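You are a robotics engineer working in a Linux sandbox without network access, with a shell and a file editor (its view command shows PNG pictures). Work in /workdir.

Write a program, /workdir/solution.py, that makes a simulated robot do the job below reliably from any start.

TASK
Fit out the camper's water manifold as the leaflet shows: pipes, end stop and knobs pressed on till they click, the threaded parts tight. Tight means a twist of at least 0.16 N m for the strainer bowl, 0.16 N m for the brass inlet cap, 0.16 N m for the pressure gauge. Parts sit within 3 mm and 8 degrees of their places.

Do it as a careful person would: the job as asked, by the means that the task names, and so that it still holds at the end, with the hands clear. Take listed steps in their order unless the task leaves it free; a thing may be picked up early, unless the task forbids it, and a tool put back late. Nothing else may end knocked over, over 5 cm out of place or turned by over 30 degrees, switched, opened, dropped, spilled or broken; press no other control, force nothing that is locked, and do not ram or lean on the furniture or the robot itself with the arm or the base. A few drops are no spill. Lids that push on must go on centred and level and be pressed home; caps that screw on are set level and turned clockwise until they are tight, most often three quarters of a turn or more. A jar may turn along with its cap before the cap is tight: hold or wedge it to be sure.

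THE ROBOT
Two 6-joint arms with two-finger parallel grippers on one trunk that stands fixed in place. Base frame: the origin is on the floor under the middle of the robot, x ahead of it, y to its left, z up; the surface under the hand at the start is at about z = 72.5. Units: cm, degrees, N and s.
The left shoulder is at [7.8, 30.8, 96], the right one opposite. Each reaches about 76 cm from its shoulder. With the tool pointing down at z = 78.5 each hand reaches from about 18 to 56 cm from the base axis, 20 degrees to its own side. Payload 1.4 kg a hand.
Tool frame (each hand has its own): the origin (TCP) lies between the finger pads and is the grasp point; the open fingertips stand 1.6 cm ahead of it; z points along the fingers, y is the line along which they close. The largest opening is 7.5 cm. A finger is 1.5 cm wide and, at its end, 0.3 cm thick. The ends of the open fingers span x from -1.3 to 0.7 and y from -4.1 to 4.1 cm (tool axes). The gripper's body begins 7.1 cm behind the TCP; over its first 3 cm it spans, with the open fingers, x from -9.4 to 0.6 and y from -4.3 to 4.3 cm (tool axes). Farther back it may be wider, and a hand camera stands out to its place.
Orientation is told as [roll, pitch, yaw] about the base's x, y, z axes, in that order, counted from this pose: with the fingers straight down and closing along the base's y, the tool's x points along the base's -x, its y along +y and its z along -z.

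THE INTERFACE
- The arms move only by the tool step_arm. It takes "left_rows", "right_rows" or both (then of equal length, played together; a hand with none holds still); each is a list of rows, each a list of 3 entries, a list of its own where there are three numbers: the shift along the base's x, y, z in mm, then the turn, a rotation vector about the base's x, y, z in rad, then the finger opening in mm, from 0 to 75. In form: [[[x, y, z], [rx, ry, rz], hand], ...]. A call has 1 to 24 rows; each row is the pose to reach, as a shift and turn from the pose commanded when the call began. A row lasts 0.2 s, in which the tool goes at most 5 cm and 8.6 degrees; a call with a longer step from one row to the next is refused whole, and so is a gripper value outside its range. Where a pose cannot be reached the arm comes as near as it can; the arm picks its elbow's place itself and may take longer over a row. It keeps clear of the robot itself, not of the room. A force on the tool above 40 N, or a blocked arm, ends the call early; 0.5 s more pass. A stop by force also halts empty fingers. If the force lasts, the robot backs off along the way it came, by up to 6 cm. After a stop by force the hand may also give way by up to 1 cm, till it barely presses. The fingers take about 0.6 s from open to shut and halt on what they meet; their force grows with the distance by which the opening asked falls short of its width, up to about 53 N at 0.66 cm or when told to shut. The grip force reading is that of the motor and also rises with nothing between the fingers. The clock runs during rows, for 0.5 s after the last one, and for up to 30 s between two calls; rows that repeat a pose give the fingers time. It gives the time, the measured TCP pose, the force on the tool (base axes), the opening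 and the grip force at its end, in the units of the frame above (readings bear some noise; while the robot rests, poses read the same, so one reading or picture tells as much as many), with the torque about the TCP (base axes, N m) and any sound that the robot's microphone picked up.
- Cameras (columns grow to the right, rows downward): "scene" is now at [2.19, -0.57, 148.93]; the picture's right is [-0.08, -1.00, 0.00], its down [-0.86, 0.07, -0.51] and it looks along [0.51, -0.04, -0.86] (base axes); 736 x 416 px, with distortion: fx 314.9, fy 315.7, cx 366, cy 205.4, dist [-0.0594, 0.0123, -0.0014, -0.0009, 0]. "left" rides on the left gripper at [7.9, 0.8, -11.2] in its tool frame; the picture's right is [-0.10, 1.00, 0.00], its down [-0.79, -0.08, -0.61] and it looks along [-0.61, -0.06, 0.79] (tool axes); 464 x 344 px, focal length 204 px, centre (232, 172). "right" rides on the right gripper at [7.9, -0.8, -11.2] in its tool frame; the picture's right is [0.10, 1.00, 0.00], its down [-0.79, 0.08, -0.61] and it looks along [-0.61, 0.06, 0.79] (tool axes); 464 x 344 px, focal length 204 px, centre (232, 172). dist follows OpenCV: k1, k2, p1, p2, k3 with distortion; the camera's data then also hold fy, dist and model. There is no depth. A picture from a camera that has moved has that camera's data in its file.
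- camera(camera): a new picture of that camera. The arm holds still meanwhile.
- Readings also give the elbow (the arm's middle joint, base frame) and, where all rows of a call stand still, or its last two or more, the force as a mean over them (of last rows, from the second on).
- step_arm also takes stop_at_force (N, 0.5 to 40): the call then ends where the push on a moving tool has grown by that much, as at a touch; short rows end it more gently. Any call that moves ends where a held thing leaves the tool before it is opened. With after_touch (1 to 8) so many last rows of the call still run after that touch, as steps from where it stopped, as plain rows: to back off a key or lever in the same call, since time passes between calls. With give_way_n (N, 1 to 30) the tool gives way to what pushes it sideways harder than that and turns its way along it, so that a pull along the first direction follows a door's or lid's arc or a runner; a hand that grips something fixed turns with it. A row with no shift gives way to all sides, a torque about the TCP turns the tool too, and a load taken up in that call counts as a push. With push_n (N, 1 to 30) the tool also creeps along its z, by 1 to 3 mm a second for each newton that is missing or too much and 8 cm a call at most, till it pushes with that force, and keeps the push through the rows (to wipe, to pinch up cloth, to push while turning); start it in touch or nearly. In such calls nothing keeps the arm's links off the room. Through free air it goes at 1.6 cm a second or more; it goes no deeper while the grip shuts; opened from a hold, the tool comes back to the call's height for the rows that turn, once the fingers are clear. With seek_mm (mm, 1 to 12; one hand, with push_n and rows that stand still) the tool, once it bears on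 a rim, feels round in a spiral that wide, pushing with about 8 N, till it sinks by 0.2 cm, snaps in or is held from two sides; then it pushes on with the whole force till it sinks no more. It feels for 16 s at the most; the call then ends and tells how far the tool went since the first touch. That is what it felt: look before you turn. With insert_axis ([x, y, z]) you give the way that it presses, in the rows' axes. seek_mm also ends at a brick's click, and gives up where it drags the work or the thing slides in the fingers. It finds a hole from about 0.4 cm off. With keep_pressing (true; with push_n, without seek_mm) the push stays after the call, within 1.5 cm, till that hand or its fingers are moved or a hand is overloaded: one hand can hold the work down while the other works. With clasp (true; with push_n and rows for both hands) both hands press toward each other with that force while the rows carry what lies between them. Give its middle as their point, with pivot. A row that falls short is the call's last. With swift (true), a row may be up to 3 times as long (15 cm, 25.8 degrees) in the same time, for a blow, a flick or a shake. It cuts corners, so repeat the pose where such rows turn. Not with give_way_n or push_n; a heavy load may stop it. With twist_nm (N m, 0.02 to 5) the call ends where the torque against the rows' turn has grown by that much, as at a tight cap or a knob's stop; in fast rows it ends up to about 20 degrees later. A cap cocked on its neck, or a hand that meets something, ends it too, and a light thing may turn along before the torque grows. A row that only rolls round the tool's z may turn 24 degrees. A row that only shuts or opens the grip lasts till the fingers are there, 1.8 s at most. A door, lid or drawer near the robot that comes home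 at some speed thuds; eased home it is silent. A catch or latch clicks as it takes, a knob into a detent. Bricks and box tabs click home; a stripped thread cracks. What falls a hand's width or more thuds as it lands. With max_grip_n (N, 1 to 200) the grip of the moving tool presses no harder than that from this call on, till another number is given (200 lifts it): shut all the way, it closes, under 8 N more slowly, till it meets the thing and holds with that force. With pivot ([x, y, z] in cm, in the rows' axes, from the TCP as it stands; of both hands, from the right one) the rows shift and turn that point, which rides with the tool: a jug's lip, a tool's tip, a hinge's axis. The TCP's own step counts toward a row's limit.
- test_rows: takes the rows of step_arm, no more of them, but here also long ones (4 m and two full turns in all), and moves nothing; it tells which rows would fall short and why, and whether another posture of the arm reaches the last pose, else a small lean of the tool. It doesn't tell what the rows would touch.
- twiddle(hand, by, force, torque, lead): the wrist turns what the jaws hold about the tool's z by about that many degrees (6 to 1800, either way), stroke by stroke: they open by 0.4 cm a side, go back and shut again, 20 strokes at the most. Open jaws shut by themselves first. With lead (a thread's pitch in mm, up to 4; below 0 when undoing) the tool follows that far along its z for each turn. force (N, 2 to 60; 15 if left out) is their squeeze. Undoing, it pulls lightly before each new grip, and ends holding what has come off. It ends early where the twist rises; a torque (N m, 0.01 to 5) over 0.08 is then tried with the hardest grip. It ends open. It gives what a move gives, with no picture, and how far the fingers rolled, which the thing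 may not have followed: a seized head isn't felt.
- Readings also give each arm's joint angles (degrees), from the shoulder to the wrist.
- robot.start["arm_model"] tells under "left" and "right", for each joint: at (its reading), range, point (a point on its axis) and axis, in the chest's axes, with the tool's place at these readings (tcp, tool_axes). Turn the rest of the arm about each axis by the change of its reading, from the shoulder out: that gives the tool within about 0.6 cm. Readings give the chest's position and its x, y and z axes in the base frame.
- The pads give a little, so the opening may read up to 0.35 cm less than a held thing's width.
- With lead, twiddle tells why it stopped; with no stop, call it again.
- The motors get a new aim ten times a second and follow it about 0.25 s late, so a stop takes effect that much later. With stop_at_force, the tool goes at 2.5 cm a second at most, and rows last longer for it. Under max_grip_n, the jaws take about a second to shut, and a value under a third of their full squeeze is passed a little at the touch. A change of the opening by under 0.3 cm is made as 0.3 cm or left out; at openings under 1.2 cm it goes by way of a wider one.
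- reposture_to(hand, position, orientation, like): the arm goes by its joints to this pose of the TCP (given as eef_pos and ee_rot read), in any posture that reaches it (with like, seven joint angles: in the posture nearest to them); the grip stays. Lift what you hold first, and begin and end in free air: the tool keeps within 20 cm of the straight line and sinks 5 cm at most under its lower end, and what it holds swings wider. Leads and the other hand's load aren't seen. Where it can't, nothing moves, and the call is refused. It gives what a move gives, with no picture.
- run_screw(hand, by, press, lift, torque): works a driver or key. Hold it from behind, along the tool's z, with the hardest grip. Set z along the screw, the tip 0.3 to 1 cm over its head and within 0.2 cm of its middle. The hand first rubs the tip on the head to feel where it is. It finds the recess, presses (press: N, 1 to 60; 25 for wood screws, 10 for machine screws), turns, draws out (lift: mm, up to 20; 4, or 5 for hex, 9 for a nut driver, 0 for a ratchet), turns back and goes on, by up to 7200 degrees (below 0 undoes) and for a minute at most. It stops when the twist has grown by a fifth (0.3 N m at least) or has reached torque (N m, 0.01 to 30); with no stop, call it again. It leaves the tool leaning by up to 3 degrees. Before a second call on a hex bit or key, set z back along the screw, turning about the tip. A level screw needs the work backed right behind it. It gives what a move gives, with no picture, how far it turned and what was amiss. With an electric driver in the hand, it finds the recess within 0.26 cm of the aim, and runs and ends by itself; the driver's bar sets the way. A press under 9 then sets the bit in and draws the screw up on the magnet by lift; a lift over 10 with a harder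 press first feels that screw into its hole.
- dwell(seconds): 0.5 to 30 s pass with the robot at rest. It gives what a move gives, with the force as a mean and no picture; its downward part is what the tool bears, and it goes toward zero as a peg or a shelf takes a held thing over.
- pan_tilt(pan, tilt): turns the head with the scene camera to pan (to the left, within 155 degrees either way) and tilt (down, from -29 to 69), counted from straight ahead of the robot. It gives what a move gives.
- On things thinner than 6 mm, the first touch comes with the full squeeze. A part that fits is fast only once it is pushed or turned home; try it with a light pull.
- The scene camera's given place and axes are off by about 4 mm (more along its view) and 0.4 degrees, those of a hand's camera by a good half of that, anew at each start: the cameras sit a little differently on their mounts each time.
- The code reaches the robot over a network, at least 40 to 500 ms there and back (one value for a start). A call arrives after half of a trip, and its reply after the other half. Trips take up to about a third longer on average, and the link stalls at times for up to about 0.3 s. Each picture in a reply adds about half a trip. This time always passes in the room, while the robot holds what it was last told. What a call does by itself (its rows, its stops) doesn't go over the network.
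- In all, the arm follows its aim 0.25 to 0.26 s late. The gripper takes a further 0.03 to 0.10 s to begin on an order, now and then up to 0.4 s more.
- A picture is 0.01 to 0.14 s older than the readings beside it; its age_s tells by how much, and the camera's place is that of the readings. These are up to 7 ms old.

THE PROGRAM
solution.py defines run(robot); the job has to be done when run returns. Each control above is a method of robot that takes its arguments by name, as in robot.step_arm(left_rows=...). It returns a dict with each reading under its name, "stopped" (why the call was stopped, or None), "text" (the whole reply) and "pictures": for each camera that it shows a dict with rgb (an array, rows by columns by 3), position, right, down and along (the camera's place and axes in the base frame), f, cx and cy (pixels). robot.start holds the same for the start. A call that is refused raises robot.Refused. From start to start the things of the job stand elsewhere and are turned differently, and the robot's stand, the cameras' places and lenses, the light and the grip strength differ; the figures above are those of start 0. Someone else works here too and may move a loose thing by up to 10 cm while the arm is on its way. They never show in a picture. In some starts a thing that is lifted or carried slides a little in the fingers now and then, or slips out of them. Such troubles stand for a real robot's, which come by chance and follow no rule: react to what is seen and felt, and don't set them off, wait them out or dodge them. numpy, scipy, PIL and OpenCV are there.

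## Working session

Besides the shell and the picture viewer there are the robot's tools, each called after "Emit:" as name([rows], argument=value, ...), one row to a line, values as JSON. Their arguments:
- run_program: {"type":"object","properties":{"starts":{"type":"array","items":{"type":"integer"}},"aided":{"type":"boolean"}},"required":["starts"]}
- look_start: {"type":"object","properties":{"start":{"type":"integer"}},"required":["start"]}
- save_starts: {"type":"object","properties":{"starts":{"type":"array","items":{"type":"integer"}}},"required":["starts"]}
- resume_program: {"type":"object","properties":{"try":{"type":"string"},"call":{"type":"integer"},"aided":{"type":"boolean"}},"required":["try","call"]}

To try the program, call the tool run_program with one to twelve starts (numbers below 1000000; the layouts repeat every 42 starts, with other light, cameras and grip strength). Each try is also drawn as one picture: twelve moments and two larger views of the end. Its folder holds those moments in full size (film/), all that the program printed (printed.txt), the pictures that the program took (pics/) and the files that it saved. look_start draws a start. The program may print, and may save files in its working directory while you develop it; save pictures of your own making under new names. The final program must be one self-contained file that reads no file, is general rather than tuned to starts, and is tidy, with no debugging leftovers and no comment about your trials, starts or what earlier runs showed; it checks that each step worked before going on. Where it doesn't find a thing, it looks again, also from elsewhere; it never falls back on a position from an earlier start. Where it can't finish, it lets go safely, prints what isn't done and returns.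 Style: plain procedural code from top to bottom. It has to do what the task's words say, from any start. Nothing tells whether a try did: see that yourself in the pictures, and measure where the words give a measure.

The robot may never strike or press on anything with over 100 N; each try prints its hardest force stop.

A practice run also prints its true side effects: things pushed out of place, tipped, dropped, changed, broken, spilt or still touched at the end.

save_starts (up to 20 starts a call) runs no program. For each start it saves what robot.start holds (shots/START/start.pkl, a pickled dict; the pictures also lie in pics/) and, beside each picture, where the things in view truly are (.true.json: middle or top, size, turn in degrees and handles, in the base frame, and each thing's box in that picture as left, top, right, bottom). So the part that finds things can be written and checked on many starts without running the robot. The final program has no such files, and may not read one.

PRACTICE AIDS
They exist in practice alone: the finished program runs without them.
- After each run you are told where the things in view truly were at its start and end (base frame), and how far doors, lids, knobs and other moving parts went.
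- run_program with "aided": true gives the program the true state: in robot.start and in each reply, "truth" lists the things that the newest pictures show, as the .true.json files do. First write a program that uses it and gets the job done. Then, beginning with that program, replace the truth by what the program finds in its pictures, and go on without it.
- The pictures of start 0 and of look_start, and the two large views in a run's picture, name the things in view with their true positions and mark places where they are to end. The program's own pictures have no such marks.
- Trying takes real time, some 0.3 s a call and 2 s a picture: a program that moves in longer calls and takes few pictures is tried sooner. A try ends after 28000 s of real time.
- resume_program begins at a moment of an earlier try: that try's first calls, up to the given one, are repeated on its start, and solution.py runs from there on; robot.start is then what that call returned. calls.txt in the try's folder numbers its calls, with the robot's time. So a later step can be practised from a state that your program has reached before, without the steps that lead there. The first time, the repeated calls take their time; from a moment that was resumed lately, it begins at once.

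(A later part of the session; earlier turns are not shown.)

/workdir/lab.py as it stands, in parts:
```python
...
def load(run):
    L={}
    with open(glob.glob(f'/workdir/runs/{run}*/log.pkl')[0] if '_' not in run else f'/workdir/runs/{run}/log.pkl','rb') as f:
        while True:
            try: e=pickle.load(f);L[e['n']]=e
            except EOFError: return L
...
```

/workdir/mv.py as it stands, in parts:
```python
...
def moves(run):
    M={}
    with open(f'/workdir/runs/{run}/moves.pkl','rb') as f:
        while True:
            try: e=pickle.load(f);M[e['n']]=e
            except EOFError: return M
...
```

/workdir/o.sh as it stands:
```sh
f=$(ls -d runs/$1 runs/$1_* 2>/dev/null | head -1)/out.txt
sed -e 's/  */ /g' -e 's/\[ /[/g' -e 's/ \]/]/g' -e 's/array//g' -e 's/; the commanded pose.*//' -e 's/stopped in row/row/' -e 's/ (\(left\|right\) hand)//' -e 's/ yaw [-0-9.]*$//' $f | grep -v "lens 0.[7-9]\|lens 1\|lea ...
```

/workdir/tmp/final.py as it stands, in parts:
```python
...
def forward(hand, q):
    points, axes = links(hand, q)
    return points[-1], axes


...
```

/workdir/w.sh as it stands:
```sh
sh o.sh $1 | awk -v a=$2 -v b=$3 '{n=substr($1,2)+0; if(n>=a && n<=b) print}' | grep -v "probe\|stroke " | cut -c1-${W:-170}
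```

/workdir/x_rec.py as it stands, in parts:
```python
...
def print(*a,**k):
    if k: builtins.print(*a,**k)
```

Emit:
run_program(starts=[62,63,65,66,67,68,70,71,72,73,74,76], aided=true)

```text
start 62: the program ran to its end; ended at 2416 s after 801 calls; force stops 0; side effects: none; picture: runs/029_start62/film.png
truly, at the start (base frame, cm): strainer screen middle [37.4, 3.1, 74.3], turned 73.0 degrees; blue pipe middle [43.1, -31.2, 76.3], turned -90.0 degrees; blue valve knob middle [42.4, 14.9, 73.6], turned -54.0 degrees; blue pipe middle [48.5, -31.2, 76.3], turned -90.0 degrees; blue valve knob middle [46.1, 25.6, 73.6], turned -53.0 degrees; red pipe middle [43.1, -37.8, 76.3], turned -90.0 degrees; red valve knob middle [33.1, 14.8, 73.6], turned -179.0 degrees; red pipe middle [48.5, -37.8, 76.3], turned -90.0 degrees; red valve knob middle [30.6, 30.1, 73.6], turned 31.0 degrees; end stop middle [55.1, -27.5, 73.6], turned 175.0 degrees; strainer bowl middle [62.8, 16.1, 74.7], turned -37.0 degrees; brass inlet cap middle [37.5, -24.8, 73.2], turned 70.0 degrees; pressure gauge middle [53.5, -44.4, 74.2], turned 92.0 degrees; manifold panel middle [49.3, -7.0, 75.4], turned -90.0 degrees; pump head middle [37.5, -70.0, 75.0], turned -90.0 degrees; parts board middle [48.5, -34.5, 73.5], turned -90.0 degrees
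truly, at the end (base frame, cm): strainer screen middle [52.5, 4.0, 78.5], turned 77.0 degrees; blue pipe middle [51.9, -6.9, 79.4], turned -69.0 degrees; blue valve knob middle [44.2, -6.1, 78.4], turned -84.0 degrees; blue pipe middle [52.4, -2.2, 79.4], turned -64.0 degrees; blue valve knob middle [44.6, -1.4, 78.4], turned -104.0 degrees; red pipe middle [51.0, -16.2, 79.4], turned -67.0 degrees; red valve knob middle [43.2, -15.4, 78.4], turned 136.0 degrees; red pipe middle [51.4, -11.6, 79.4], turned -61.0 degrees; red valve knob middle [43.7, -10.8, 78.4], turned 29.0 degrees; end stop middle [50.5, -21.1, 78.0], turned 118.0 degrees; strainer bowl middle [52.6, 4.1, 78.9], turned -50.0 degrees; brass inlet cap middle [44.9, 4.9, 77.5], turned 99.0 degrees; pressure gauge middle [42.7, -20.8, 79.2], turned 127.0 degrees; pump head middle [37.5, -70.0, 75.0], turned -90.0 degrees

start 63: the program ran to its end; ended at 2404 s after 791 calls; force stops 0; side effects: none; picture: runs/029_start63/film.png
truly, at the start (base frame, cm): strainer screen middle [29.1, 27.3, 74.3], turned -62.0 degrees; blue pipe middle [42.1, -24.5, 76.3], turned -76.0 degrees; blue valve knob middle [36.4, 22.8, 73.6], turned -90.0 degrees; blue pipe middle [47.3, -23.2, 76.3], turned -76.0 degrees; blue valve knob middle [34.4, 31.6, 73.6], turned -109.0 degrees; red pipe middle [43.7, -30.9, 76.3], turned -76.0 degrees; red valve knob middle [40.8, 30.8, 73.6], turned -54.0 degrees; red pipe middle [48.9, -29.6, 76.3], turned -76.0 degrees; red valve knob middle [50.2, 39.7, 73.6], turned -156.0 degrees; end stop middle [60.8, -28.9, 73.5], turned 126.0 degrees; strainer bowl middle [63.7, 10.4, 74.7], turned 4.0 degrees; brass inlet cap middle [34.2, -17.4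, 73.2], turned -22.0 degrees; pressure gauge middle [37.4, -1.2, 74.2], turned 111.0 degrees; manifold panel middle [49.4, 3.0, 75.4], turned -90.0 degrees; parts board middle [48.1, -26.4, 73.5], turned -76.0 degrees
truly, at the end (base frame, cm): strainer screen middle [52.9, 14.5, 78.5], turned -136.0 degrees; blue pipe middle [53.1, 8.2, 79.4], turned -49.0 degrees; blue valve knob middle [45.1, 3.8, 78.4], turned -131.0 degrees; blue pipe middle [52.9, 3.5, 79.4], turned -56.0 degrees; blue valve knob middle [45.3, 8.5, 78.4], turned -139.0 degrees; red pipe middle [52.6, -5.9, 79.4], turned -49.0 degrees; red valve knob middle [44.9, -0.9, 78.4], turned -107.0 degrees; red pipe middle [52.7, -1.2, 79.4], turned -46.0 degrees; red valve knob middle [44.8, -5.6, 78.4], turned 145.0 degrees; end stop middle [52.4, -10.8, 78.0], turned 124.0 degrees; strainer bowl middle [52.9, 14.5, 78.9], turned 29.0 degrees; brass inlet cap middle [45.1, 14.8, 77.5], turned 34.0 degrees; pressure gauge middle [44.6, -11.0, 79.2], turned 94.0 degrees; pump head middle [37.5, -60.0, 75.0], turned -90.0 degrees; furred valve plate middle [49.5, -61.0, 73.1], turned -90.0 degrees
Looking things over again, since the fingers did not get hold of the red knob.
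Looking things over again, since the screen does not stay on its seat.

start 65: the program ran to its end; ended at 2197 s after 740 calls; force stops 0; side effects: none; picture: runs/029_start65/film.png
truly, at the start (base frame, cm): strainer screen middle [62.6, 9.7, 74.3], turned 31.0 degrees; blue pipe middle [47.4, -12.9, 76.3], turned -85.0 degrees; blue valve knob middle [43.4, 41.5, 73.6], turned -54.0 degrees; blue pipe middle [52.8, -12.4, 76.3], turned -85.0 degrees; blue valve knob middle [35.0, 38.3, 73.6], turned 48.0 degrees; red pipe middle [48.0, -19.5, 76.3], turned -85.0 degrees; red valve knob middle [36.2, 20.6, 73.6], turned 32.0 degrees; red pipe middle [53.3, -19.0, 76.3], turned -85.0 degrees; red valve knob middle [32.7, 49.4, 73.6], turned -61.0 degrees; end stop middle [64.2, -2.7, 73.5], turned 128.0 degrees; strainer bowl middle [63.1, 31.2, 74.7], turned 9.0 degrees; brass inlet cap middle [30.2, 7.3, 73.2], turned 136.0 degrees; pressure gauge middle [43.7, -26.8, 74.2], turned 119.0 degrees; parts board middle [53.1, -15.7, 73.5], turned -85.0 degrees; pump head middle [37.5, -50.0, 75.0], turned -90.0 degrees; manifold panel middle [49.4, 13.0, 75.4], turned -90.0 degrees
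truly, at the end (base frame, cm): strainer screen middle [52.8, 25.0, 78.5], turned 84.0 degrees; blue pipe middle [53.2, 18.7, 79.4], turned -55.0 degrees; blue valve knob middle [45.4, 14.0, 78.4], turned -137.0 degrees; blue pipe middle [53.2, 14.0, 79.4], turned -59.0 degrees; blue valve knob middle [45.4, 18.7, 78.4], turned 67.0 degrees; red pipe middle [53.3, 9.3, 79.4], turned -57.0 degrees; red valve knob middle [45.5, 9.3, 78.4], turned -17.0 degrees; red pipe middle [53.3, 4.6, 79.4], turned -64.0 degrees; red valve knob middle [45.5, 4.6, 78.4], turned -130.0 degrees; end stop middle [53.3, -0.3, 78.0], turned 39.0 degrees; strainer bowl middle [52.8, 25.0, 78.9], turned 13.0 degrees; brass inlet cap middle [45.0, 25.0, 77.5], turned -159.0 degrees; pressure gauge middle [45.5, -0.8, 79.2], turned 159.0 degrees; pump head middle [37.5, -50.0, 75.0], turned -90.0 degrees; pump motor middle [48.5, -67.0, 78.8], turned -90.0 degrees; furred valve plate middle [49.5, -51.0, 73.1], turned -90.0 degrees

start 66: the program ran to its end; ended at 2136 s after 748 calls; force stops 0; side effects: none; picture: runs/029_start66/film.png
truly, at the start (base frame, cm): strainer screen middle [62.9, 27.0, 74.3], turned -74.0 degrees; blue pipe middle [41.6, -28.1, 76.3], turned -112.0 degrees; blue valve knob middle [43.3, 19.3, 73.6], turned 76.0 degrees; blue pipe middle [46.6, -30.1, 76.3], turned -112.0 degrees; blue valve knob middle [51.7, 23.0, 73.6], turned -101.0 degrees; red pipe middle [39.2, -34.2, 76.3], turned -112.0 degrees; red valve knob middle [37.8, 26.0, 73.6], turned -34.0 degrees; red pipe middle [44.2, -36.2, 76.3], turned -112.0 degrees; red valve knob middle [48.7, 34.1, 73.6], turned 29.0 degrees; end stop middle [66.6, -4.6, 73.5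], turned -102.0 degrees; strainer bowl middle [39.9, 4.1, 74.7], turned -59.0 degrees; brass inlet cap middle [36.0, -16.3, 73.2], turned -41.0 degrees; pressure gauge middle [66.9, -20.1, 74.2], turned -38.0 degrees; parts board middle [45.4, -33.2, 73.5], turned -112.0 degrees; manifold panel middle [54.3, -2.0, 75.4], turned -90.0 degrees
truly, at the end (base frame, cm): strainer screen middle [57.4, 9.8, 78.5], turned -92.0 degrees; blue pipe middle [57.7, -1.3, 79.4], turned -85.0 degrees; blue valve knob middle [50.0, 3.5, 78.4], turned 40.0 degrees; blue pipe middle [57.8, 3.4, 79.4], turned -81.0 degrees; blue valve knob middle [49.9, -1.2, 78.4], turned -144.0 degrees; red pipe middle [57.5, -10.7, 79.4], turned -79.0 degrees; red valve knob middle [49.8, -5.9, 78.4], turned -75.0 degrees; red pipe middle [57.6, -6.0, 79.4], turned -76.0 degrees; red valve knob middle [49.7, -10.6, 78.4], turned -20.0 degrees; end stop middle [57.5, -15.6, 78.0], turned -53.0 degrees; strainer bowl middle [57.4, 9.7, 78.9], turned -33.0 degrees; brass inlet cap middle [49.6, 9.8, 77.5], turned 6.0 degrees; pressure gauge middle [49.7, -16.0, 79.2], turned -7.0 degrees; pump head middle [42.5, -65.0, 75.0], turned -90.0 degrees; parts board middle [45.1, -33.2, 73.5], turned -112.0 degrees

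start 67: the program ran to its end; ended at 2302 s after 785 calls; force stops 0; side effects: none; picture: runs/029_start67/film.png
truly, at the start (base frame, cm): blue pipe middle [49.6, -17.5, 76.3], turned -120.0 degrees; blue valve knob middle [28.5, 24.4, 73.6], turned -110.0 degrees; blue pipe middle [54.3, -20.2, 76.3], turned -120.0 degrees; blue valve knob middle [51.0, 28.3, 73.6], turned -83.0 degrees; red pipe middle [46.4, -23.3, 76.3], turned -120.0 degrees; red valve knob middle [42.2, 29.5, 73.6], turned 155.0 degrees; red pipe middle [51.1, -25.9, 76.3], turned -120.0 degrees; red valve knob middle [44.5, 41.4, 73.6], turned -4.0 degrees; end stop middle [62.4, 6.8, 73.5], turned -80.0 degrees; strainer bowl middle [31.3, 15.1, 74.7], turned -65.0 degrees; brass inlet cap middle [37.5, -14.5, 73.2], turned 138.0 degrees; pressure gauge middle [31.4, -4.1, 74.2], turned -19.0 degrees; pump head middle [37.5, -55.0, 75.0], turned -90.0 degrees; manifold panel middle [49.3, 8.0, 75.4], turned -90.0 degrees; furred valve plate middle [49.5, -56.0, 73.1], turned -90.0 degrees; parts board middle [52.7, -23.1, 73.5], turned -120.0 degrees
truly, at the end (base frame, cm): strainer screen middle [53.1, 19.7, 78.5], turned -9.0 degrees; blue pipe middle [53.3, 13.5, 79.4], turned -98.0 degrees; blue valve knob middle [45.5, 13.7, 78.4], turned -159.0 degrees; blue pipe middle [53.2, 8.8, 79.4], turned -89.0 degrees; blue valve knob middle [45.4, 9.0, 78.4], turned -144.0 degrees; red pipe middle [52.8, -0.6, 79.4], turned -96.0 degrees; red valve knob middle [45.2, 4.3, 78.4], turned 90.0 degrees; red pipe middle [53.0, 4.1, 79.4], turned -91.0 degrees; red valve knob middle [45.0, -0.4, 78.4], turned -51.0 degrees; end stop middle [52.7, -5.5,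 78.0], turned 161.0 degrees; strainer bowl middle [53.1, 19.8, 78.9], turned -18.0 degrees; brass inlet cap middle [45.3, 20.0, 77.5], turned -163.0 degrees; pressure gauge middle [44.9, -5.8, 79.2], turned -17.0 degrees; pump head middle [37.5, -55.0, 75.0], turned -90.0 degrees; furred valve plate middle [49.5, -56.0, 73.1], turned -90.0 degrees; pump motor middle [48.5, -72.0, 78.8], turned -90.0 degrees

start 68: the program ran to its end; ended at 2063 s after 716 calls; force stops 0; side effects: none; picture: runs/029_start68/film.png
truly, at the start (base frame, cm): strainer screen middle [39.8, 37.9, 74.3], turned -100.0 degrees; blue pipe middle [51.0, -23.6, 76.3], turned -105.0 degrees; blue valve knob middle [35.9, 13.7, 73.6], turned 15.0 degrees; blue pipe middle [56.2, -24.9, 76.3], turned -105.0 degrees; blue valve knob middle [45.9, 28.2, 73.6], turned -21.0 degrees; red pipe middle [49.4, -29.9, 76.3], turned -105.0 degrees; red valve knob middle [41.5, 19.3, 73.6], turned 147.0 degrees; red pipe middle [54.6, -31.3, 76.3], turned -105.0 degrees; red valve knob middle [30.3, 24.2, 73.6], turned -54.0 degrees; end stop middle [69.2, -36.5, 73.6], turned -57.0 degrees; strainer bowl middle [34.6, 6.6, 74.7], turned 131.0 degrees; brass inlet cap middle [34.0, -15.5, 73.2], turned 169.0 degrees; pressure gauge middle [36.6, -31.6, 74.2], turned -14.0 degrees; manifold panel middle [49.3, -2.0, 75.4], turned -90.0 degrees; pump head middle [37.5, -65.0, 75.0], turned -90.0 degrees; furred valve plate middle [49.5, -66.0, 73.1], turned -90.0 degrees
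truly, at the end (base frame, cm): strainer screen middle [52.9, 9.5, 78.5], turned -138.0 degrees; blue pipe middle [53.2, -1.5, 79.4], turned -81.0 degrees; blue valve knob middle [45.5, 3.3, 78.4], turned -9.0 degrees; blue pipe middle [53.3, 3.2, 79.4], turned -76.0 degrees; blue valve knob middle [45.4, -1.4, 78.4], turned -70.0 degrees; red pipe middle [53.1, -10.9, 79.4], turned -82.0 degrees; red valve knob middle [45.3, -10.8, 78.4], turned 118.0 degrees; red pipe middle [53.1, -6.2, 79.4], turned -76.0 degrees; red valve knob middle [45.3, -6.1, 78.4], turned -79.0 degrees; end stop middle [53.0, -15.8, 78.0], turned 143.0 degrees; strainer bowl middle [53.0, 9.5, 78.9], turned 174.0 degrees; brass inlet cap middle [45.2, 9.6, 77.5], turned -158.0 degrees; pressure gauge middle [45.2, -16.2, 79.2], turned 32.0 degrees; pump head middle [37.5, -65.0, 75.0], turned -90.0 degrees; furred valve plate middle [49.5, -66.0, 73.1], turned -90.0 degrees

start 70: the program ran to its end; ended at 1941 s after 708 calls; force stops 0; side effects: none; picture: runs/029_start70/film.png
truly, at the start (base frame, cm): strainer screen middle [55.5, 23.9, 74.3], turned -12.0 degrees; blue pipe middle [42.7, -24.6, 76.3], turned -86.0 degrees; blue valve knob middle [36.7, 20.7, 73.6], turned -97.0 degrees; blue pipe middle [48.1, -24.3, 76.3], turned -86.0 degrees; blue valve knob middle [60.0, 32.0, 73.6], turned 48.0 degrees; red pipe middle [43.1, -31.2, 76.3], turned -86.0 degrees; red valve knob middle [28.0, 17.5, 73.6], turned -39.0 degrees; red pipe middle [48.5, -30.8, 76.3], turned -86.0 degrees; red valve knob middle [39.7, 40.7, 73.6], turned -48.0 degrees; end stop middle [60.7, -21.1, 73.6], turned 150.0 degrees; strainer bowl middle [61.2, 12.4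, 74.7], turned 89.0 degrees; brass inlet cap middle [29.4, -1.4, 73.2], turned 138.0 degrees; pressure gauge middle [31.7, -24.3, 74.2], turned -1.0 degrees; parts board middle [48.3, -27.6, 73.5], turned -86.0 degrees; manifold panel middle [49.4, 3.0, 75.4], turned -90.0 degrees
truly, at the end (base frame, cm): strainer screen middle [53.3, 14.6, 78.5], turned -24.0 degrees; blue pipe middle [53.4, 8.3, 79.4], turned -57.0 degrees; blue valve knob middle [45.5, 3.9, 78.4], turned -145.0 degrees; blue pipe middle [53.3, 3.6, 79.4], turned -60.0 degrees; blue valve knob middle [45.6, 8.6, 78.4], turned -5.0 degrees; red pipe middle [52.9, -5.8, 79.4], turned -62.0 degrees; red valve knob middle [45.1, -5.5, 78.4], turned -74.0 degrees; red pipe middle [53.1, -1.1, 79.4], turned -56.0 degrees; red valve knob middle [45.3, -0.8, 78.4], turned -121.0 degrees; end stop middle [52.7, -10.6, 78.0], turned 154.0 degrees; strainer bowl middle [53.3, 14.6, 78.9], turned 108.0 degrees; brass inlet cap middle [45.5, 14.9, 77.5], turned -148.0 degrees; pressure gauge middle [44.9, -10.8, 79.2], turned 38.0 degrees; pump head middle [37.5, -60.0, 75.0], turned -90.0 degrees; furred valve plate middle [49.5, -61.0, 73.1], turned -90.0 degrees

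start 71: the program ran to its end; ended at 2221 s after 721 calls; force stops 0; side effects: none; picture: runs/029_start71/film.png
truly, at the start (base frame, cm): strainer screen middle [37.0, 17.6, 74.3], turned 143.0 degrees; blue pipe middle [53.3, -14.5, 76.3], turned -85.0 degrees; blue valve knob middle [37.5, 38.2, 73.6], turned -147.0 degrees; blue pipe middle [58.6, -14.0, 76.3], turned -85.0 degrees; blue valve knob middle [36.2, 48.9, 73.6], turned 149.0 degrees; red pipe middle [53.8, -21.0, 76.3], turned -85.0 degrees; red pipe middle [59.2, -20.6, 76.3], turned -85.0 degrees; red valve knob middle [47.4, 39.7, 73.6], turned -22.0 degrees; end stop middle [61.4, -3.4, 73.5], turned 11.0 degrees; strainer bowl middle [36.2, 27.2, 74.7], turned 52.0 degrees; brass inlet cap middle [38.8, -15.7, 73.2], turned -18.0 degrees; pressure gauge middle [36.3, 10.5, 74.2], turned -176.0 degrees; pump head middle [37.5, -50.0, 75.0], turned -90.0 degrees; manifold panel middle [49.3, 13.0, 75.4], turned -90.0 degrees; furred valve plate middle [49.5, -51.0, 73.1], turned -90.0 degrees; pump motor middle [48.5, -67.0, 78.8], turned -90.0 degrees
truly, at the end (base frame, cm): strainer screen middle [52.4, 24.8, 78.5], turned 166.0 degrees; blue pipe middle [52.9, 18.5, 79.4], turned -54.0 degrees; blue valve knob middle [45.1, 13.7, 78.4], turned 141.0 degrees; blue pipe middle [52.9, 13.8, 79.4], turned -61.0 degrees; blue valve knob middle [45.1, 18.4, 78.4], turned 58.0 degrees; red pipe middle [53.0, 4.4, 79.4], turned -60.0 degrees; red valve knob middle [45.2, 9.0, 78.4], turned 95.0 degrees; red pipe middle [53.0, 9.1, 79.4], turned -63.0 degrees; red valve knob middle [45.2, 4.3, 78.4], turned -70.0 degrees; end stop middle [53.1, -0.5, 78.0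], turned -112.0 degrees; strainer bowl middle [52.4, 24.8, 78.9], turned 71.0 degrees; brass inlet cap middle [44.6, 24.7, 77.5], turned 45.0 degrees; pressure gauge middle [45.3, -1.1, 79.2], turned -167.0 degrees; pump head middle [37.5, -50.0, 75.0], turned -90.0 degrees; pump motor middle [48.5, -67.0, 78.8], turned -90.0 degrees; furred valve plate middle [49.5, -51.0, 73.1], turned -90.0 degrees

start 72: the program ran to its end; ended at 2071 s after 716 calls; force stops 0; side effects: none; picture: runs/029_start72/film.png
truly, at the start (base frame, cm): strainer screen middle [29.9, 29.1, 74.3], turned -115.0 degrees; blue pipe middle [37.9, -21.7, 76.3], turned -110.0 degrees; blue valve knob middle [32.2, 17.9, 73.6], turned -86.0 degrees; blue pipe middle [42.9, -23.5, 76.3], turned -110.0 degrees; blue valve knob middle [49.8, 32.7, 73.6], turned -150.0 degrees; red pipe middle [35.7, -27.9, 76.3], turned -110.0 degrees; red valve knob middle [45.6, 23.7, 73.6], turned -80.0 degrees; red pipe middle [40.7, -29.7, 76.3], turned -110.0 degrees; red valve knob middle [37.8, 34.6, 73.6], turned -80.0 degrees; strainer bowl middle [58.3, 26.3, 74.7], turned 38.0 degrees; brass inlet cap middle [35.6, -11.6, 73.2], turned 90.0 degrees; pressure gauge middle [61.3, -23.2, 74.2], turned -72.0 degrees; parts board middle [41.8, -26.6, 73.5], turned -110.0 degrees; manifold panel middle [49.4, 3.0, 75.4], turned -90.0 degrees
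truly, at the end (base frame, cm): strainer screen middle [52.7, 14.7, 78.5], turned -106.0 degrees; blue pipe middle [53.1, 3.6, 79.4], turned -90.0 degrees; blue valve knob middle [45.3, 8.4, 78.4], turned -118.0 degrees; blue pipe middle [53.1, 8.3, 79.4], turned -83.0 degrees; blue valve knob middle [45.3, 3.7, 78.4], turned 152.0 degrees; red pipe middle [52.9, -5.8, 79.4], turned -88.0 degrees; red valve knob middle [45.2, -1.0, 78.4], turned -120.0 degrees; red pipe middle [53.0, -1.1, 79.4], turned -77.0 degrees; red valve knob middle [45.1, -5.7, 78.4], turned -128.0 degrees; end stop middle [52.9, -10.7, 78.0], turned -168.0 degrees; strainer bowl middle [52.8, 14.6, 78.9], turned -3.0 degrees; brass inlet cap middle [45.0, 14.7, 77.5], turned 127.0 degrees; pressure gauge middle [45.0, -11.1, 79.2], turned -37.0 degrees; pump head middle [37.5, -60.0, 75.0], turned -90.0 degrees; furred valve plate middle [49.5, -61.0, 73.1], turned -90.0 degrees
Looking things over again, since the left arm was stopped: stopped in row 15 (left hand): the arm was blocked; the commanded pose is now the measured one.

start 73: the program ran to its end; ended at 2324 s after 782 calls; force stops 0; side effects: none; picture: runs/029_start73/film.png
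truly, at the start (base frame, cm): strainer screen middle [34.2, 18.9, 74.3], turned 60.0 degrees; blue pipe middle [46.7, -17.4, 76.3], turned -69.0 degrees; blue valve knob middle [34.5, 41.0, 73.6], turned 19.0 degrees; blue pipe middle [51.7, -15.4, 76.3], turned -69.0 degrees; blue valve knob middle [30.4, 52.0, 73.6], turned 92.0 degrees; red pipe middle [49.1, -23.5, 76.3], turned -69.0 degrees; red valve knob middle [44.0, 37.0, 73.6], turned 59.0 degrees; red pipe middle [54.1, -21.6, 76.3], turned -69.0 degrees; red valve knob middle [41.3, 49.8, 73.6], turned -6.0 degrees; end stop middle [61.4, 1.3, 73.5], turned 77.0 degrees; strainer bowl middle [67.6, 44.2, 74.7], turned -64.0 degrees; brass inlet cap middle [32.6, 7.0, 73.2], turned -122.0 degrees; pressure gauge middle [29.3, -2.8, 74.2], turned -126.0 degrees; pump head middle [37.5, -50.0, 75.0], turned -90.0 degrees; furred valve plate middle [49.5, -51.0, 73.1], turned -90.0 degrees; pump motor middle [48.5, -67.0, 78.8], turned -90.0 degrees
truly, at the end (base frame, cm): strainer screen middle [52.2, 24.9, 78.5], turned 80.0 degrees; blue pipe middle [52.7, 18.7, 79.4], turned -33.0 degrees; blue valve knob middle [45.0, 13.8, 78.4], turned -63.0 degrees; blue pipe middle [52.8, 14.0, 79.4], turned -44.0 degrees; blue valve knob middle [44.9, 18.5, 78.4], turned 6.0 degrees; red pipe middle [52.9, 9.3, 79.4], turned -37.0 degrees; red valve knob middle [45.1, 9.1, 78.4], turned -15.0 degrees; red pipe middle [53.0, 4.6, 79.4], turned -42.0 degrees; red valve knob middle [45.2, 4.4, 78.4], turned -70.0 degrees; end stop middle [53.1, -0.3, 78.0], turned -61.0 degrees; strainer bowl middle [52.2, 25.0, 78.9], turned -79.0 degrees; brass inlet cap middle [44.4, 24.8, 77.5], turned -56.0 degrees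; pressure gauge middle [45.3, -1.0, 79.2], turned -104.0 degrees; pump head middle [37.5, -50.0, 75.0], turned -90.0 degrees; pump motor middle [48.5, -67.0, 78.8], turned -90.0 degrees; furred valve plate middle [49.5, -51.0, 73.1], turned -90.0 degrees
Looking things over again, since the blue knob is not where it was seen.
Looking things over again, since the bowl would not go onto its seat.

start 74: the program ran to its end; ended at 2193 s after 725 calls; force stops 0; side effects: none; picture: runs/029_start74/film.png
truly, at the start (base frame, cm): strainer screen middle [61.6, 11.0, 74.3], turned -138.0 degrees; blue pipe middle [42.8, -23.9, 76.3], turned -88.0 degrees; blue valve knob middle [45.5, 25.5, 73.6], turned -89.0 degrees; blue pipe middle [48.2, -23.6, 76.3], turned -88.0 degrees; blue valve knob middle [55.5, 37.8, 73.6], turned -88.0 degrees; red pipe middle [43.1, -30.5, 76.3], turned -88.0 degrees; red valve knob middle [53.7, 25.0, 73.6], turned -115.0 degrees; red pipe middle [48.5, -30.2, 76.3], turned -88.0 degrees; red valve knob middle [40.7, 19.1, 73.6], turned -28.0 degrees; end stop middle [49.5, -43.1, 73.5], turned 153.0 degrees; strainer bowl middle [32.4, 36.3, 74.7], turned 158.0 degrees; brass inlet cap middle [31.3, 7.0, 73.2], turned -131.0 degrees; pressure gauge middle [33.2, -19.0, 74.2], turned -159.0 degrees; parts board middle [48.3, -26.9, 73.5], turned -88.0 degrees; manifold panel middle [49.3, -2.0, 75.4], turned -90.0 degrees
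truly, at the end (base frame, cm): strainer screen middle [53.3, 9.4, 78.5], turned -137.0 degrees; blue pipe middle [53.7, 3.1, 79.4], turned -64.0 degrees; blue valve knob middle [45.9, 3.3, 78.4], turned -135.0 degrees; blue pipe middle [53.6, -1.6, 79.4], turned -65.0 degrees; blue valve knob middle [45.8, -1.4, 78.4], turned -146.0 degrees; red pipe middle [53.4, -11.0, 79.4], turned -62.0 degrees; red valve knob middle [45.6, -10.8, 78.4], turned -154.0 degrees; red pipe middle [53.5, -6.3, 79.4], turned -62.0 degrees; red valve knob middle [45.7, -6.1, 78.4], turned -61.0 degrees; end stop middle [53.2, -15.9, 78.0], turned -167.0 degrees; strainer bowl middle [53.4, 9.5, 78.9], turned 131.0 degrees; brass inlet cap middle [45.6, 9.6, 77.5], turned -91.0 degrees; pressure gauge middle [45.4, -16.2, 79.2], turned -142.0 degrees; pump head middle [37.5, -65.0, 75.0], turned -90.0 degrees; furred valve plate middle [49.5, -66.0, 73.1], turned -90.0 degrees

start 76: the program ran to its end; ended at 2119 s after 770 calls; force stops 0; side effects: none; picture: runs/029_start76/film.png
truly, at the start (base frame, cm): strainer screen middle [42.1, 7.7, 74.3], turned -161.0 degrees; blue pipe middle [50.3, -23.8, 76.3], turned -84.0 degrees; blue valve knob middle [39.9, 20.5, 73.6], turned -63.0 degrees; blue pipe middle [55.6, -23.3, 76.3], turned -84.0 degrees; blue valve knob middle [64.8, 19.9, 73.6], turned 94.0 degrees; red valve knob middle [56.2, 21.5, 73.6], turned -79.0 degrees; red valve knob middle [48.1, 32.1, 73.6], turned -91.0 degrees; end stop middle [66.9, 8.3, 73.5], turned 131.0 degrees; strainer bowl middle [73.8, 29.6, 74.7], turned -65.0 degrees; brass inlet cap middle [37.6, 0.2, 73.2], turned 33.0 degrees; pressure gauge middle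 [36.9, -32.3, 74.2], turned -135.0 degrees; parts board middle [56.0, -26.5, 73.5], turned -84.0 degrees; manifold panel middle [54.3, -2.0, 75.4], turned -90.0 degrees
truly, at the end (base frame, cm): strainer screen middle [57.7, 9.7, 78.5], turned -149.0 degrees; blue pipe middle [58.2, -1.2, 79.4], turned -69.0 degrees; blue valve knob middle [50.4, -1.3, 78.4], turned -100.0 degrees; blue pipe middle [58.2, 3.5, 79.4], turned -73.0 degrees; blue valve knob middle [50.4, 3.4, 78.4], turned 58.0 degrees; red pipe middle [58.3, -10.6, 79.4], turned -60.0 degrees; red valve knob middle [50.5, -6.0, 78.4], turned -119.0 degrees; red pipe middle [58.3, -5.9, 79.4], turned -56.0 degrees; red valve knob middle [50.5, -10.7, 78.4], turned -138.0 degrees; end stop middle [58.4, -15.5, 78.0], turned 88.0 degrees; strainer bowl middle [57.7, 9.8, 78.9], turned -75.0 degrees; brass inlet cap middle [49.9, 9.7, 77.5], turned 60.0 degrees; pressure gauge middle [50.6, -16.1, 79.2], turned -90.0 degrees; pump head middle [42.5, -65.0, 75.0], turned -90.0 degrees
```

```bash
cd /workdir; python sm.py 029; for s in 63 72 73; do echo == $s; sh o.sh 029_start$s | grep -v "probe\|stroke " | grep -B12 -A3 SETBACK | cut -c1-170; done
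```

```text
029_start62 plans 15 bow1069:1.8/1.2 [531]MULTI [533]MULTI [552]ent12 gau1436:2.7/2.1 cap1070:2.0/1.9
029_start63 plans 16 <[236] the fingers did not get hold of the red knob> <[370] the screen does not stay on its seat> bow1066:0.9/0.5 gau1422:0.4/0.3 cap1068:1.7/1.4
029_start65 plans 15 [400]NOTENT bow1063:2.9/2.8 [506]MULTI gau1421:2.7/2.2 cap1060:2.3/0.5
029_start66 plans 14 bow1063:1.6/1.9 gau1423:0.4/0.6 cap1063:2.7/3.0
029_start67 plans 14 [405]NOTENT bow1067:1.6/1.7 gau1424:1.4/1.2 cap1073:3.0/3.0
029_start68 plans 13 [355]ent8 bow1064:2.1/1.6 gau1416:2.5/2.4 cap1060:2.2/0.7
029_start70 plans 14 bow1062:2.8/0.6 gau1421:0.6/0.6 cap1063:2.7/2.4
029_start71 plans 17 [96]MULTI [98]MULTI [109]ent10 [274]ent6 bow1064:3.0/1.7 gau1422:0.5/0.8 cap1063:2.7/3.0
029_start72 plans 15 <[341] the left arm was stopped: stopped in row 15 (left hand): the> bow1063:1.2/1.4 gau1420:0.8/0.3 cap1064:2.9/2.2
029_start73 plans 15 <[293] the blue knob is not where it was seen> [366]MULTI [400]NOTENT <[404] the bowl would not go onto its seat> bow1063:2.5/2.5 [548]MULTI gau1421:0.4/0.3 cap1062:2.8/1.9
029_start74 plans 13 bow1065:1.5/1.8 gau1421:0.5/0.5 cap1063:2.7/2.8
029_start76 plans 15 [390]ent9 bow1064:0.9/1.1 [519]TILTgau46/0 gau1422:0.6/0.7 cap1063:2.9/2.6
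== 63
[197] sight red knob ax [0.1 -0.1] 0.8 0.93 False margin 0.19 | err [-4.2 -6. -1.2] tilt 0 72.5
[201] low red knob ax [-0.2 -0.1] 0.87 by [0.68 0.9 -1.31] 0.0 | err [-3.6 -5.1 -2.5] tilt 0 72.5
[208] load red knob ax [-0.6 0.3] 0.82 slid [-0.06 0.1 0.15] | err [-0.6 -6.3 0.2] tilt 1 80.8
[210] load red knob ax [0.4 -0.5] 0.78 slid [-0.08 0.03 0.24] | err [-0.9 -6.4 0.5] tilt 0 79.0
[213] entered 2 [-0.97 0.69 -6.8]
[222] >> {} ['heard: snap'] [44.56, -6.59, 79.67] F [0.1, 0.2, 21.1] M [-0.01, 0.07, 0.03] w 2.84 54.3
[222] pressed 22.5 1 [-4.5 2.32 -6.22] [0.1, 0.2, 21.1]
[226] SITS red knob ax [-1.5 -0.] 0.72 [-0.05 0.48 0.29] | err [-0.3 -7.2 0.] tilt 0 77.3
[226] PLAN ('red knob', -3.8, -3.9) left phi 12 y 0.0 pad 0.0 pick 0.19 total 0.58 from [40.72 30.03] to None
[229] sight red knob ax [-0.3 -0.1] 0.77 0.99 True margin 0.17 | err [1.7 -6.5 -0.2] tilt 0 72.5
[233] low red knob ax [-0.3 -0.1] 0.0 by [0. 0. 0.] 0.0 | err [65.7 -14.5 -0.2] tilt 0 72.5
[235] grasp 0.0 2.84
[236] SETBACK the fingers did not get hold of the red knob
[239] PLAN ('red knob', -3.8, -3.9) left phi 12 y 0.0 pad 0.0 pick 0.21 total 0.8 from [50.57 30.8] to None
[242] sight red knob ax [-0. -0.] 0.78 0.97 False margin 0.17 | err [-0.5 -6.6 -0.5] tilt 0 72.5
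[246] low red knob ax [-0.2 0.] 0.84 by [0.51 -0.45 -0.27] 0.0 | err [0. -7. -0.8] tilt 0 72.5
--
[355] pressed 2.5 0 [2.25 -0.96 0.84] [1.3, -1.1, 4.0]
[359] locate left 0.08 30 drift [-0.54 -1.79 -0.66]
[359] locate left 0.85 310 drift [11.09 -2.29 -0.06]
[359] locate left 0.23 84 drift [2.27 -0.93 -0.]
[359] SITS screen ax [-6.4 -1.2] 0.48 [3. 0.62 8.04] | err [13.5 -9.1 7.7] tilt 0 76.7
[361] settle [4.65 -1.59 -34.7] 0.06 -33.14
[362] settle [2.48 -1.97 -36.54] 1 -33.14
[364] locate left 0.22 85 drift [-1.38 3.47 0.75]
[364] locate left 0.89 311 drift [-11.36 3.22 0.17]
[364] SITS screen ax [-2.5 -0.2] 0.52 [-1.51 1.05 1.76] | err [-1.9 -5.1 1.5] tilt 0 76.7
[368] pressed 2.5 0 [0.22 0.18 3.19] [3.0, -1.0, 3.2]
[370] pull [-0.11 0.08 0.73]
[370] SETBACK the screen does not stay on its seat
[373] load screen ax [-4.3 1.5] 0.62 slid [-0.17 -0.52 2.16] | err [-1.1 -6.4 2.3] tilt 1 74.1
[378] PLAN ('screen', 3.6, 11.8) left phi 8 y 0.0 pad 0.26 pick 0.44 total 0.73 from [49.87 25.68] to None
[381] sight screen ax [-0.7 0.3] 0.58 0.78 True margin 0.38 | err [0.3 -6.6 -0.1] tilt 0 72.5
== 72
[315] PLAN ('screen', 3.6, 11.8) left phi 16 y 0.0 pad 0.29 pick 0.61 total 1.16 from [29.96 29.61] to None
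[318] sight screen ax [-0.6 0.] 0.71 0.8 False margin 0.53 | err [1. 4.4 0.9] tilt 0 72.5
[322] low screen ax [-1.7 -0.1] 0.64 by [-0.12 0.75 1.88] 0.0 | err [0.5 5.2 2.8] tilt 0 72.5
[329] load screen ax [-1.5 0.7] 0.62 slid [-0.38 0.48 -1.32] | err [-1.1 2.4 2.1] tilt 1 79.8
[331] load screen ax [-0.9 0.6] 0.58 slid [-2.42 0.19 0.59] | err [1.5 0.6 0.8] tilt 2 78.5
[335] entered 3 [-0.14 0.04 -11.34]
[336] pressed 2.5 0 [0.55 -0.29 -0.39] [-5.7, 2.3, 1.7]
[340] locate left 0.24 90 drift [-0.05 -2.07 -0.14]
[340] locate left 0.92 358 drift [17.87 -3.12 0.08]
[340] SITS screen ax [0.3 -2.4] 0.71 [-1.9 2.61 1.48] | err [17.9 0. 1.2] tilt 0 76.7
[340] PLAN ('bowl', 3.6, 11.8) left phi 24 y 0.0 pad 0.0 pick 0.33 total 1.19 from [58.31 26.83] to None
[341] >> {} ['row 15: the arm was blocked C=M'] [58.68, 26.11, 80.04] F [-6.5, 0.7, -0.2] M [-0.05, -0.06, 0.0] w 6.48 0.0
[341] SETBACK the left arm was stopped: row 15: the arm was blocked
[344] PLAN ('bowl', 3.6, 11.8) left phi 28 y 0.0 pad 0.0 pick 0.83 total 2.08 from [58.35 26.63] to None
[347] sight bowl ax [-1.1 -1.8] 0.86 0.86 False margin 0.65 | err [-2.2 8.3 -0.7] tilt 0 72.5
[351] locate left 0.29 8 drift [-2.05 1.85 0.59]
== 73
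[254] pressed 20.0 1 [-1.01 -0.14 -3.92] [1.6, -0.3, 16.6]
[258] SITS red knob ax [1.2 0.9] 0.67 [-0.2 0.53 0.6] | err [-0.1 6.2 0.3] tilt 0 77.3
[258] PLAN ('blue knob', -3.8, 0.8) left phi 4 y 0.0 pad 0.0 pick 0.16 total 0.35 from [34.47 41.49] to None
[261] sight blue knob ax [0.2 -0.3] 0.77 0.99 False margin 0.3 | err [0.4 5. 0.4] tilt 0 72.5
[265] low blue knob ax [-0.2 -0.8] 0.92 by [0.16 0.56 1.44] 0.0 | err [0.5 5.5 1.9] tilt 0 72.5
[271] load blue knob ax [-0.1 0.5] 0.61 slid [0.02 -0.13 -0.27] | err [-0. 6.2 0.4] tilt 0 79.7
[273] load blue knob ax [0.6 -0.7] 0.37 slid [0.61 -0.4 -0.48] | err [-0.2 6.6 0.5] tilt 1 78.8
[277] entered 3 [-1.11 0.22 -6.38]
[285] >> {} ['heard: snap'] [45.59, 13.19, 79.37] F [-0.6, -0.4, 18.4] M [-0.03, 0.31, 0.07] w 2.9 57.6
[285] pressed 20.0 1 [-1.55 0.97 -3.37] [-0.6, -0.4, 18.4]
[289] SITS blue knob ax [-1.1 0.2] 0.76 [0.47 0.41 0.52] | err [0. 6. 0.3] tilt 0 77.3
[289] PLAN ('blue knob', -3.8, 5.5) left phi 4 y 0.0 pad 0.0 pick 0.16 total 0.38 from [30.44 52.79] to None
[293] SETBACK the blue knob is not where it was seen
[296] PLAN ('blue knob', -3.8, 5.5) left phi 4 y 0.0 pad 0.0 pick 0.15 total 0.54 from [30.67 43.04] to None
[299] sight blue knob ax [0.1 -0.3] 0.76 0.99 False margin 0.28 | err [0. 6.5 0.7] tilt 0 72.5
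[303] low blue knob ax [-0.2 -1.] 0.93 by [0.57 0.11 1.36] 0.0 | err [0.5 6.5 2.] tilt 0 72.5
--
[375] entered 2 [-2.21 -0.5 -2.88]
[377] pull [-0.21 0.05 0.69]
[378] pull [-0.08 0.2 0.89]
[379] load bowl ax [1.2 -0.3] 0.75 slid [-2.13 0.02 2.14] | err [1. 4.9 -2.8] tilt 4 78.4
[381] entered 1 [-0.83 -0.06 -4.32]
[383] pull [-0.16 -0.04 0.69]
[384] pull [-0.27 -0.02 0.76]
[385] load bowl ax [1.7 0.6] 0.81 slid [-2.12 -0.33 0.88] | err [0.3 5.1 -2.7] tilt 3 78.4
[400] NOT entered [-3.06 0.24 -1.53]
[402] pull [-0.16 0.03 0.64]
[403] pull [-0.12 -0.03 0.96]
[404] load bowl ax [1. -0.8] 0.77 slid [-0.88 0.02 0.68] | err [1.6 5. -2.8] tilt 4 78.4
[404] SETBACK the bowl would not go onto its seat
[408] load bowl ax [0.2 0.5] 0.71 slid [-1.29 -0.06 -0.14] | err [1.7 3.1 1.6] tilt 4 75.2
[414] PLAN ('bowl', 3.6, 11.8) left phi 48 y 0.0 pad 0.0 pick 1.33 total 4.61 from [39.24 -26.67] to None
[418] sight bowl ax [0.3 0.5] 0.81 0.78 False margin 0.71 | err [1.2 2.8 2.8] tilt 0 72.5
```

```bash
cd /workdir; cat > mq.py <<'EOF'
import pickle,sys,numpy as np
sys.path.insert(0,'/workdir');from solution import forward
f=open(f'/workdir/runs/{sys.argv[1]}/moves.pkl','rb')
while True:
    try: e=pickle.load(f)
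    except EOFError: break
    if int(sys.argv[2])<=e['n']<=int(sys.argv[3]):
        h=e['hand'];r=e['r'];print(e['n'],h[0],r['time_s'],'aim',forward(h,e['aim'])[0].round(1),'pos',r[h+'_eef_pos'],r[h+'_ee_rot'],'F',r[h+'_contact_force'],r[h+'_width'],r[h+'_grasp_force'],[l for l in r['text'].split('\n') if l and not l.startswith(('left_','right_','chest','head','time','stops so far'))])
EOF
python mq.py 029_start63 353 364; echo; python mq.py 029_start72 334 343; sh w.sh 029_start73 355 378;  sh w.sh 029_start73 418 450
```

```text
353 l 1074.6 aim [52.9 14.  80.8] pos [53.43, 13.89, 80.9] [-0.4, -5.8, -18.8] F [-6.6, 2.5, -1.0] 2.48 54.9 ["left joints allow a turn about the tool's z of: [120.0, -120.0]"]
354 l 1077.2 aim [52.5 14.2 80.4] pos [52.94, 14.18, 80.39] [-0.5, -5.5, -18.7] F [-6.1, 2.3, -0.2] 2.48 55.0 ["left joints allow a turn about the tool's z of: [120.0, -120.0]"]
355 l 1079.4 aim [52.8 14.1 79.4] pos [53.3, 13.93, 80.38] [-0.3, -5.2, -18.7] F [1.3, -1.1, 4.0] 2.48 54.9 ["left joints allow a turn about the tool's z of: [120.0, -120.0]"]
356 l 1081.8 aim [53.1 14.  80.3] pos [53.22, 14.03, 80.5] [-0.4, -5.0, -18.6] F [-6.7, 2.3, -0.7] 2.48 55.4 ["left joints allow a turn about the tool's z of: [120.0, -120.0]"]
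357 l 1083.4 aim [53.1 14.  80.3] pos [53.23, 14.03, 80.52] [-0.4, -5.1, -18.6] F [-5.4, 1.2, 0.5] 4.18 0.1 ["left joints allow a turn about the tool's z of: [120.0, -120.0]"]
358 l 1086.8 aim [52.9 14.1 83.7] pos [54.67, 13.57, 82.36] [-0.4, -8.4, -18.6] F [-28.0, 9.2, -6.3] 4.18 0.1 ["left joints allow a turn about the tool's z of: [120.0, -120.0]"]
360 l 1092.9 aim [54.1 13.8 84.2] pos [54.59, 13.62, 80.47] [-0.6, -16.2, -18.4] F [4.6, -2.2, -0.5] 3.89 0.0 ["left joints allow a turn about the tool's z of: [120.0, -120.0]"]
361 l 1097.5 aim [54.1 13.8 84.2] pos [54.61, 13.66, 80.8] [-0.9, -16.4, -18.5] F [1.3, -0.4, -0.6] 3.89 0.1 ["left joints allow a turn about the tool's z of: [120.0, -120.0]"]
362 l 1102.1 aim [54.1 13.8 84.2] pos [54.39, 13.62, 80.6] [-0.9, -15.9, -18.6] F [-4.1, 0.7, -1.4] 3.89 0.1 ["left joints allow a turn about the tool's z of: [120.0, -120.0]"]
363 l 1107.1 aim [54.1 13.8 84.2] pos [54.35, 13.82, 84.55] [-0.8, -16.6, -18.5] F [-5.9, 1.9, -1.4] 3.89 0.0 ["left joints allow a turn about the tool's z of: [120.0, -120.0]"]

334 l 969.6 aim [53.9 15.3 80.5] pos [54.49, 14.99, 80.59] [0.5, -6.7, -17.3] F [-6.2, 2.6, -0.3] 2.48 54.0 ["left joints allow a turn about the tool's z of: [120.0, -120.0]"]
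335 l 972.1 aim [53.3 15.5 80.1] pos [53.74, 15.3, 80.12] [0.5, -6.8, -17.2] F [-6.5, 3.1, -0.5] 2.48 54.4 ["left joints allow a turn about the tool's z of: [120.0, -120.0]"]
336 l 974.4 aim [53.6 15.3 79.1] pos [53.85, 15.25, 79.9] [0.6, -6.2, -17.2] F [-5.7, 2.3, 1.7] 2.48 53.9 ["left joints allow a turn about the tool's z of: [120.0, -120.0]"]
337 l 976.7 aim [53.8 15.3 80. ] pos [54.41, 15.1, 80.25] [0.6, -7.3, -17.2] F [-1.2, -0.5, 0.3] 2.48 54.0 ["left joints allow a turn about the tool's z of: [120.0, -120.0]"]
338 l 978.2 aim [53.8 15.3 80. ] pos [54.09, 15.21, 80.31] [0.5, -6.1, -17.2] F [0.2, 1.5, 0.2] 4.18 0.1 ["left joints allow a turn about the tool's z of: [120.0, -120.0]"]
339 l 981.5 aim [53.7 15.3 83.4] pos [54.11, 15.3, 83.72] [0.6, -6.6, -17.1] F [0.4, 0.5, 0.1] 4.18 0.0 ["left joints allow a turn about the tool's z of: [120.0, -120.0]"]
341 l 988.2 aim [58.7 26.3 79.4] pos [58.68, 26.11, 80.04] [-0.2, -18.6, -5.2] F [-6.5, 0.7, -0.2] 6.48 0.0 ["left joints allow a turn about the tool's z of: [120.0, -120.0]", 'stopped in row 15 (left hand): the arm was blocked; the commanded pose is now the measured one']
342 l 992.0 aim [58.7 26.1 84. ] pos [58.68, 26.05, 83.48] [-0.2, -18.0, -5.3] F [3.2, 0.0, -1.5] 6.48 0.1 ["left joints allow a turn about the tool's z of: [120.0, -120.0]"]
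343 l 997.3 aim [16.6 50.8 97.9] pos [17.13, 51.11, 97.87] [1.2, 7.4, 71.6] F [1.4, 2.3, 0.8] 6.48 0.1 ["left joints allow a turn about the tool's z of: [130.0, -110.0]"]
[356] sight bowl ax [-1.3 -0.7] 0.85 0.84 False margin 0.68 | err [-3.8 6.7 -1.7] tilt 0 72.5
[360] low bowl ax [1.2 -0.5] 0.71 by [-1. -0.42 0.02] 0.0 | err [-3.9 6.3 -1.6] tilt 0 72.5
[366] load bowl ax [5.6 -0.2] 0.81 slid [1.27 -0.02 0.26] MULTI | err [-0.6 5.6 -1.3] tilt 0 83.2
[368] load bowl ax [-6.2 -0.6] 0.79 slid [-3.49 -0.28 0.93] | err [0.1 5.6 0.4] tilt 6 80.5
[371] pull [-0.03 -0.15 1.05]
[372] load bowl ax [3.6 0.3] 0.82 slid [-1.47 -0.16 1.81] | err [-0.2 5.3 -1.5] tilt 0 78.5
[375] entered 2 [-2.21 -0.5 -2.88]
[377] pull [-0.21 0.05 0.69]
[378] pull [-0.08 0.2 0.89]
[418] sight bowl ax [0.3 0.5] 0.81 0.78 False margin 0.71 | err [1.2 2.8 2.8] tilt 0 72.5
[422] low bowl ax [1. -0.3] 0.56 by [-1.18 1.31 0.19] 0.0 | err [0.3 3.8 2.9] tilt 0 72.5
[431] load bowl ax [-0.1 -0.] 0.81 slid [-0.4 -0.27 -0.58] | err [-0.9 4.7 0.3] tilt 0 83.3
[433] load bowl ax [0.4 -0.3] 0.86 slid [-0.28 -0.23 -0.64] | err [-0.4 4.6 0.4] tilt 1 80.7
[436] pull [-0.01 -0.02 1.03]
[437] load bowl ax [0.1 -0.] 0.76 slid [-0.15 -0.25 -0.65] | err [-0.3 4.5 -0.3] tilt 1 78.4
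[441] entered 3 [-0.79 1.26 -1.71]
[443] pull [-0.52 -0. -0.06]
[446] locate left 0.82 190 drift [-2.54 0.38 1.29]
[446] SITS bowl ax [-0.9 0.3] 0.81 [0.36 -0.2 6.25] | err [-0.1 5.9 -0.3] tilt 0 77.3
[446] STROKES left phi 16 pad 0.0 arc 152 33.28
[449] SITS bowl ax [-1.5 -2.] 0.77 [0.97 1.37 4.71] | err [0.2 6.6 -1.8] tilt 0 77.3
```

```bash
cd /workdir; cat pv.py; python pv.py 029_63:359 029_72:340
```

```text
from lab import *
# pv.py RUN:n ... : zoom round the TCP with the model's outline of the nearest part
ims=[];half=float(os.environ.get('H',4));size=int(os.environ.get('S',220));C={}
for a in sys.argv[1:]:
    r,n=a.split(':');n=int(n);L=C[r]=C.get(r) or load(r.replace('_','_start'))
    job,arm,v=view_of(L[n]);tcp,ax=v['tool'];nxt=L[min([k for k in L if k>n] or [n])]['job']
    if arm['held']:
        h=nxt['arms'][arm['hand']]['held'] or arm['held'];f,a=h['in hand'];p=dict(kind=h['kind'],foot=tcp+ax@f,axis=ax@a)
    else: p=min(nxt['parts'] if len(nxt['parts'])>=len(job['parts']) else job['parts'],key=lambda p:norm((middle_of(p)-tcp)*[1,1,.3]))
    P=edge_pts(v,p['kind'],p['foot'],p['axis'])
    a=zoom(v,middle_of(p),half,size);cv2.putText(a,f'{r}:{n}',(4,16),0,.5,(0,255,255));ims.append(np.vstack([a,zoom(v,middle_of(p),half,size,[P,panel_edges(job,v)[0]])]))
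cv2.imwrite('tmp/a.png',np.hstack(ims))
```

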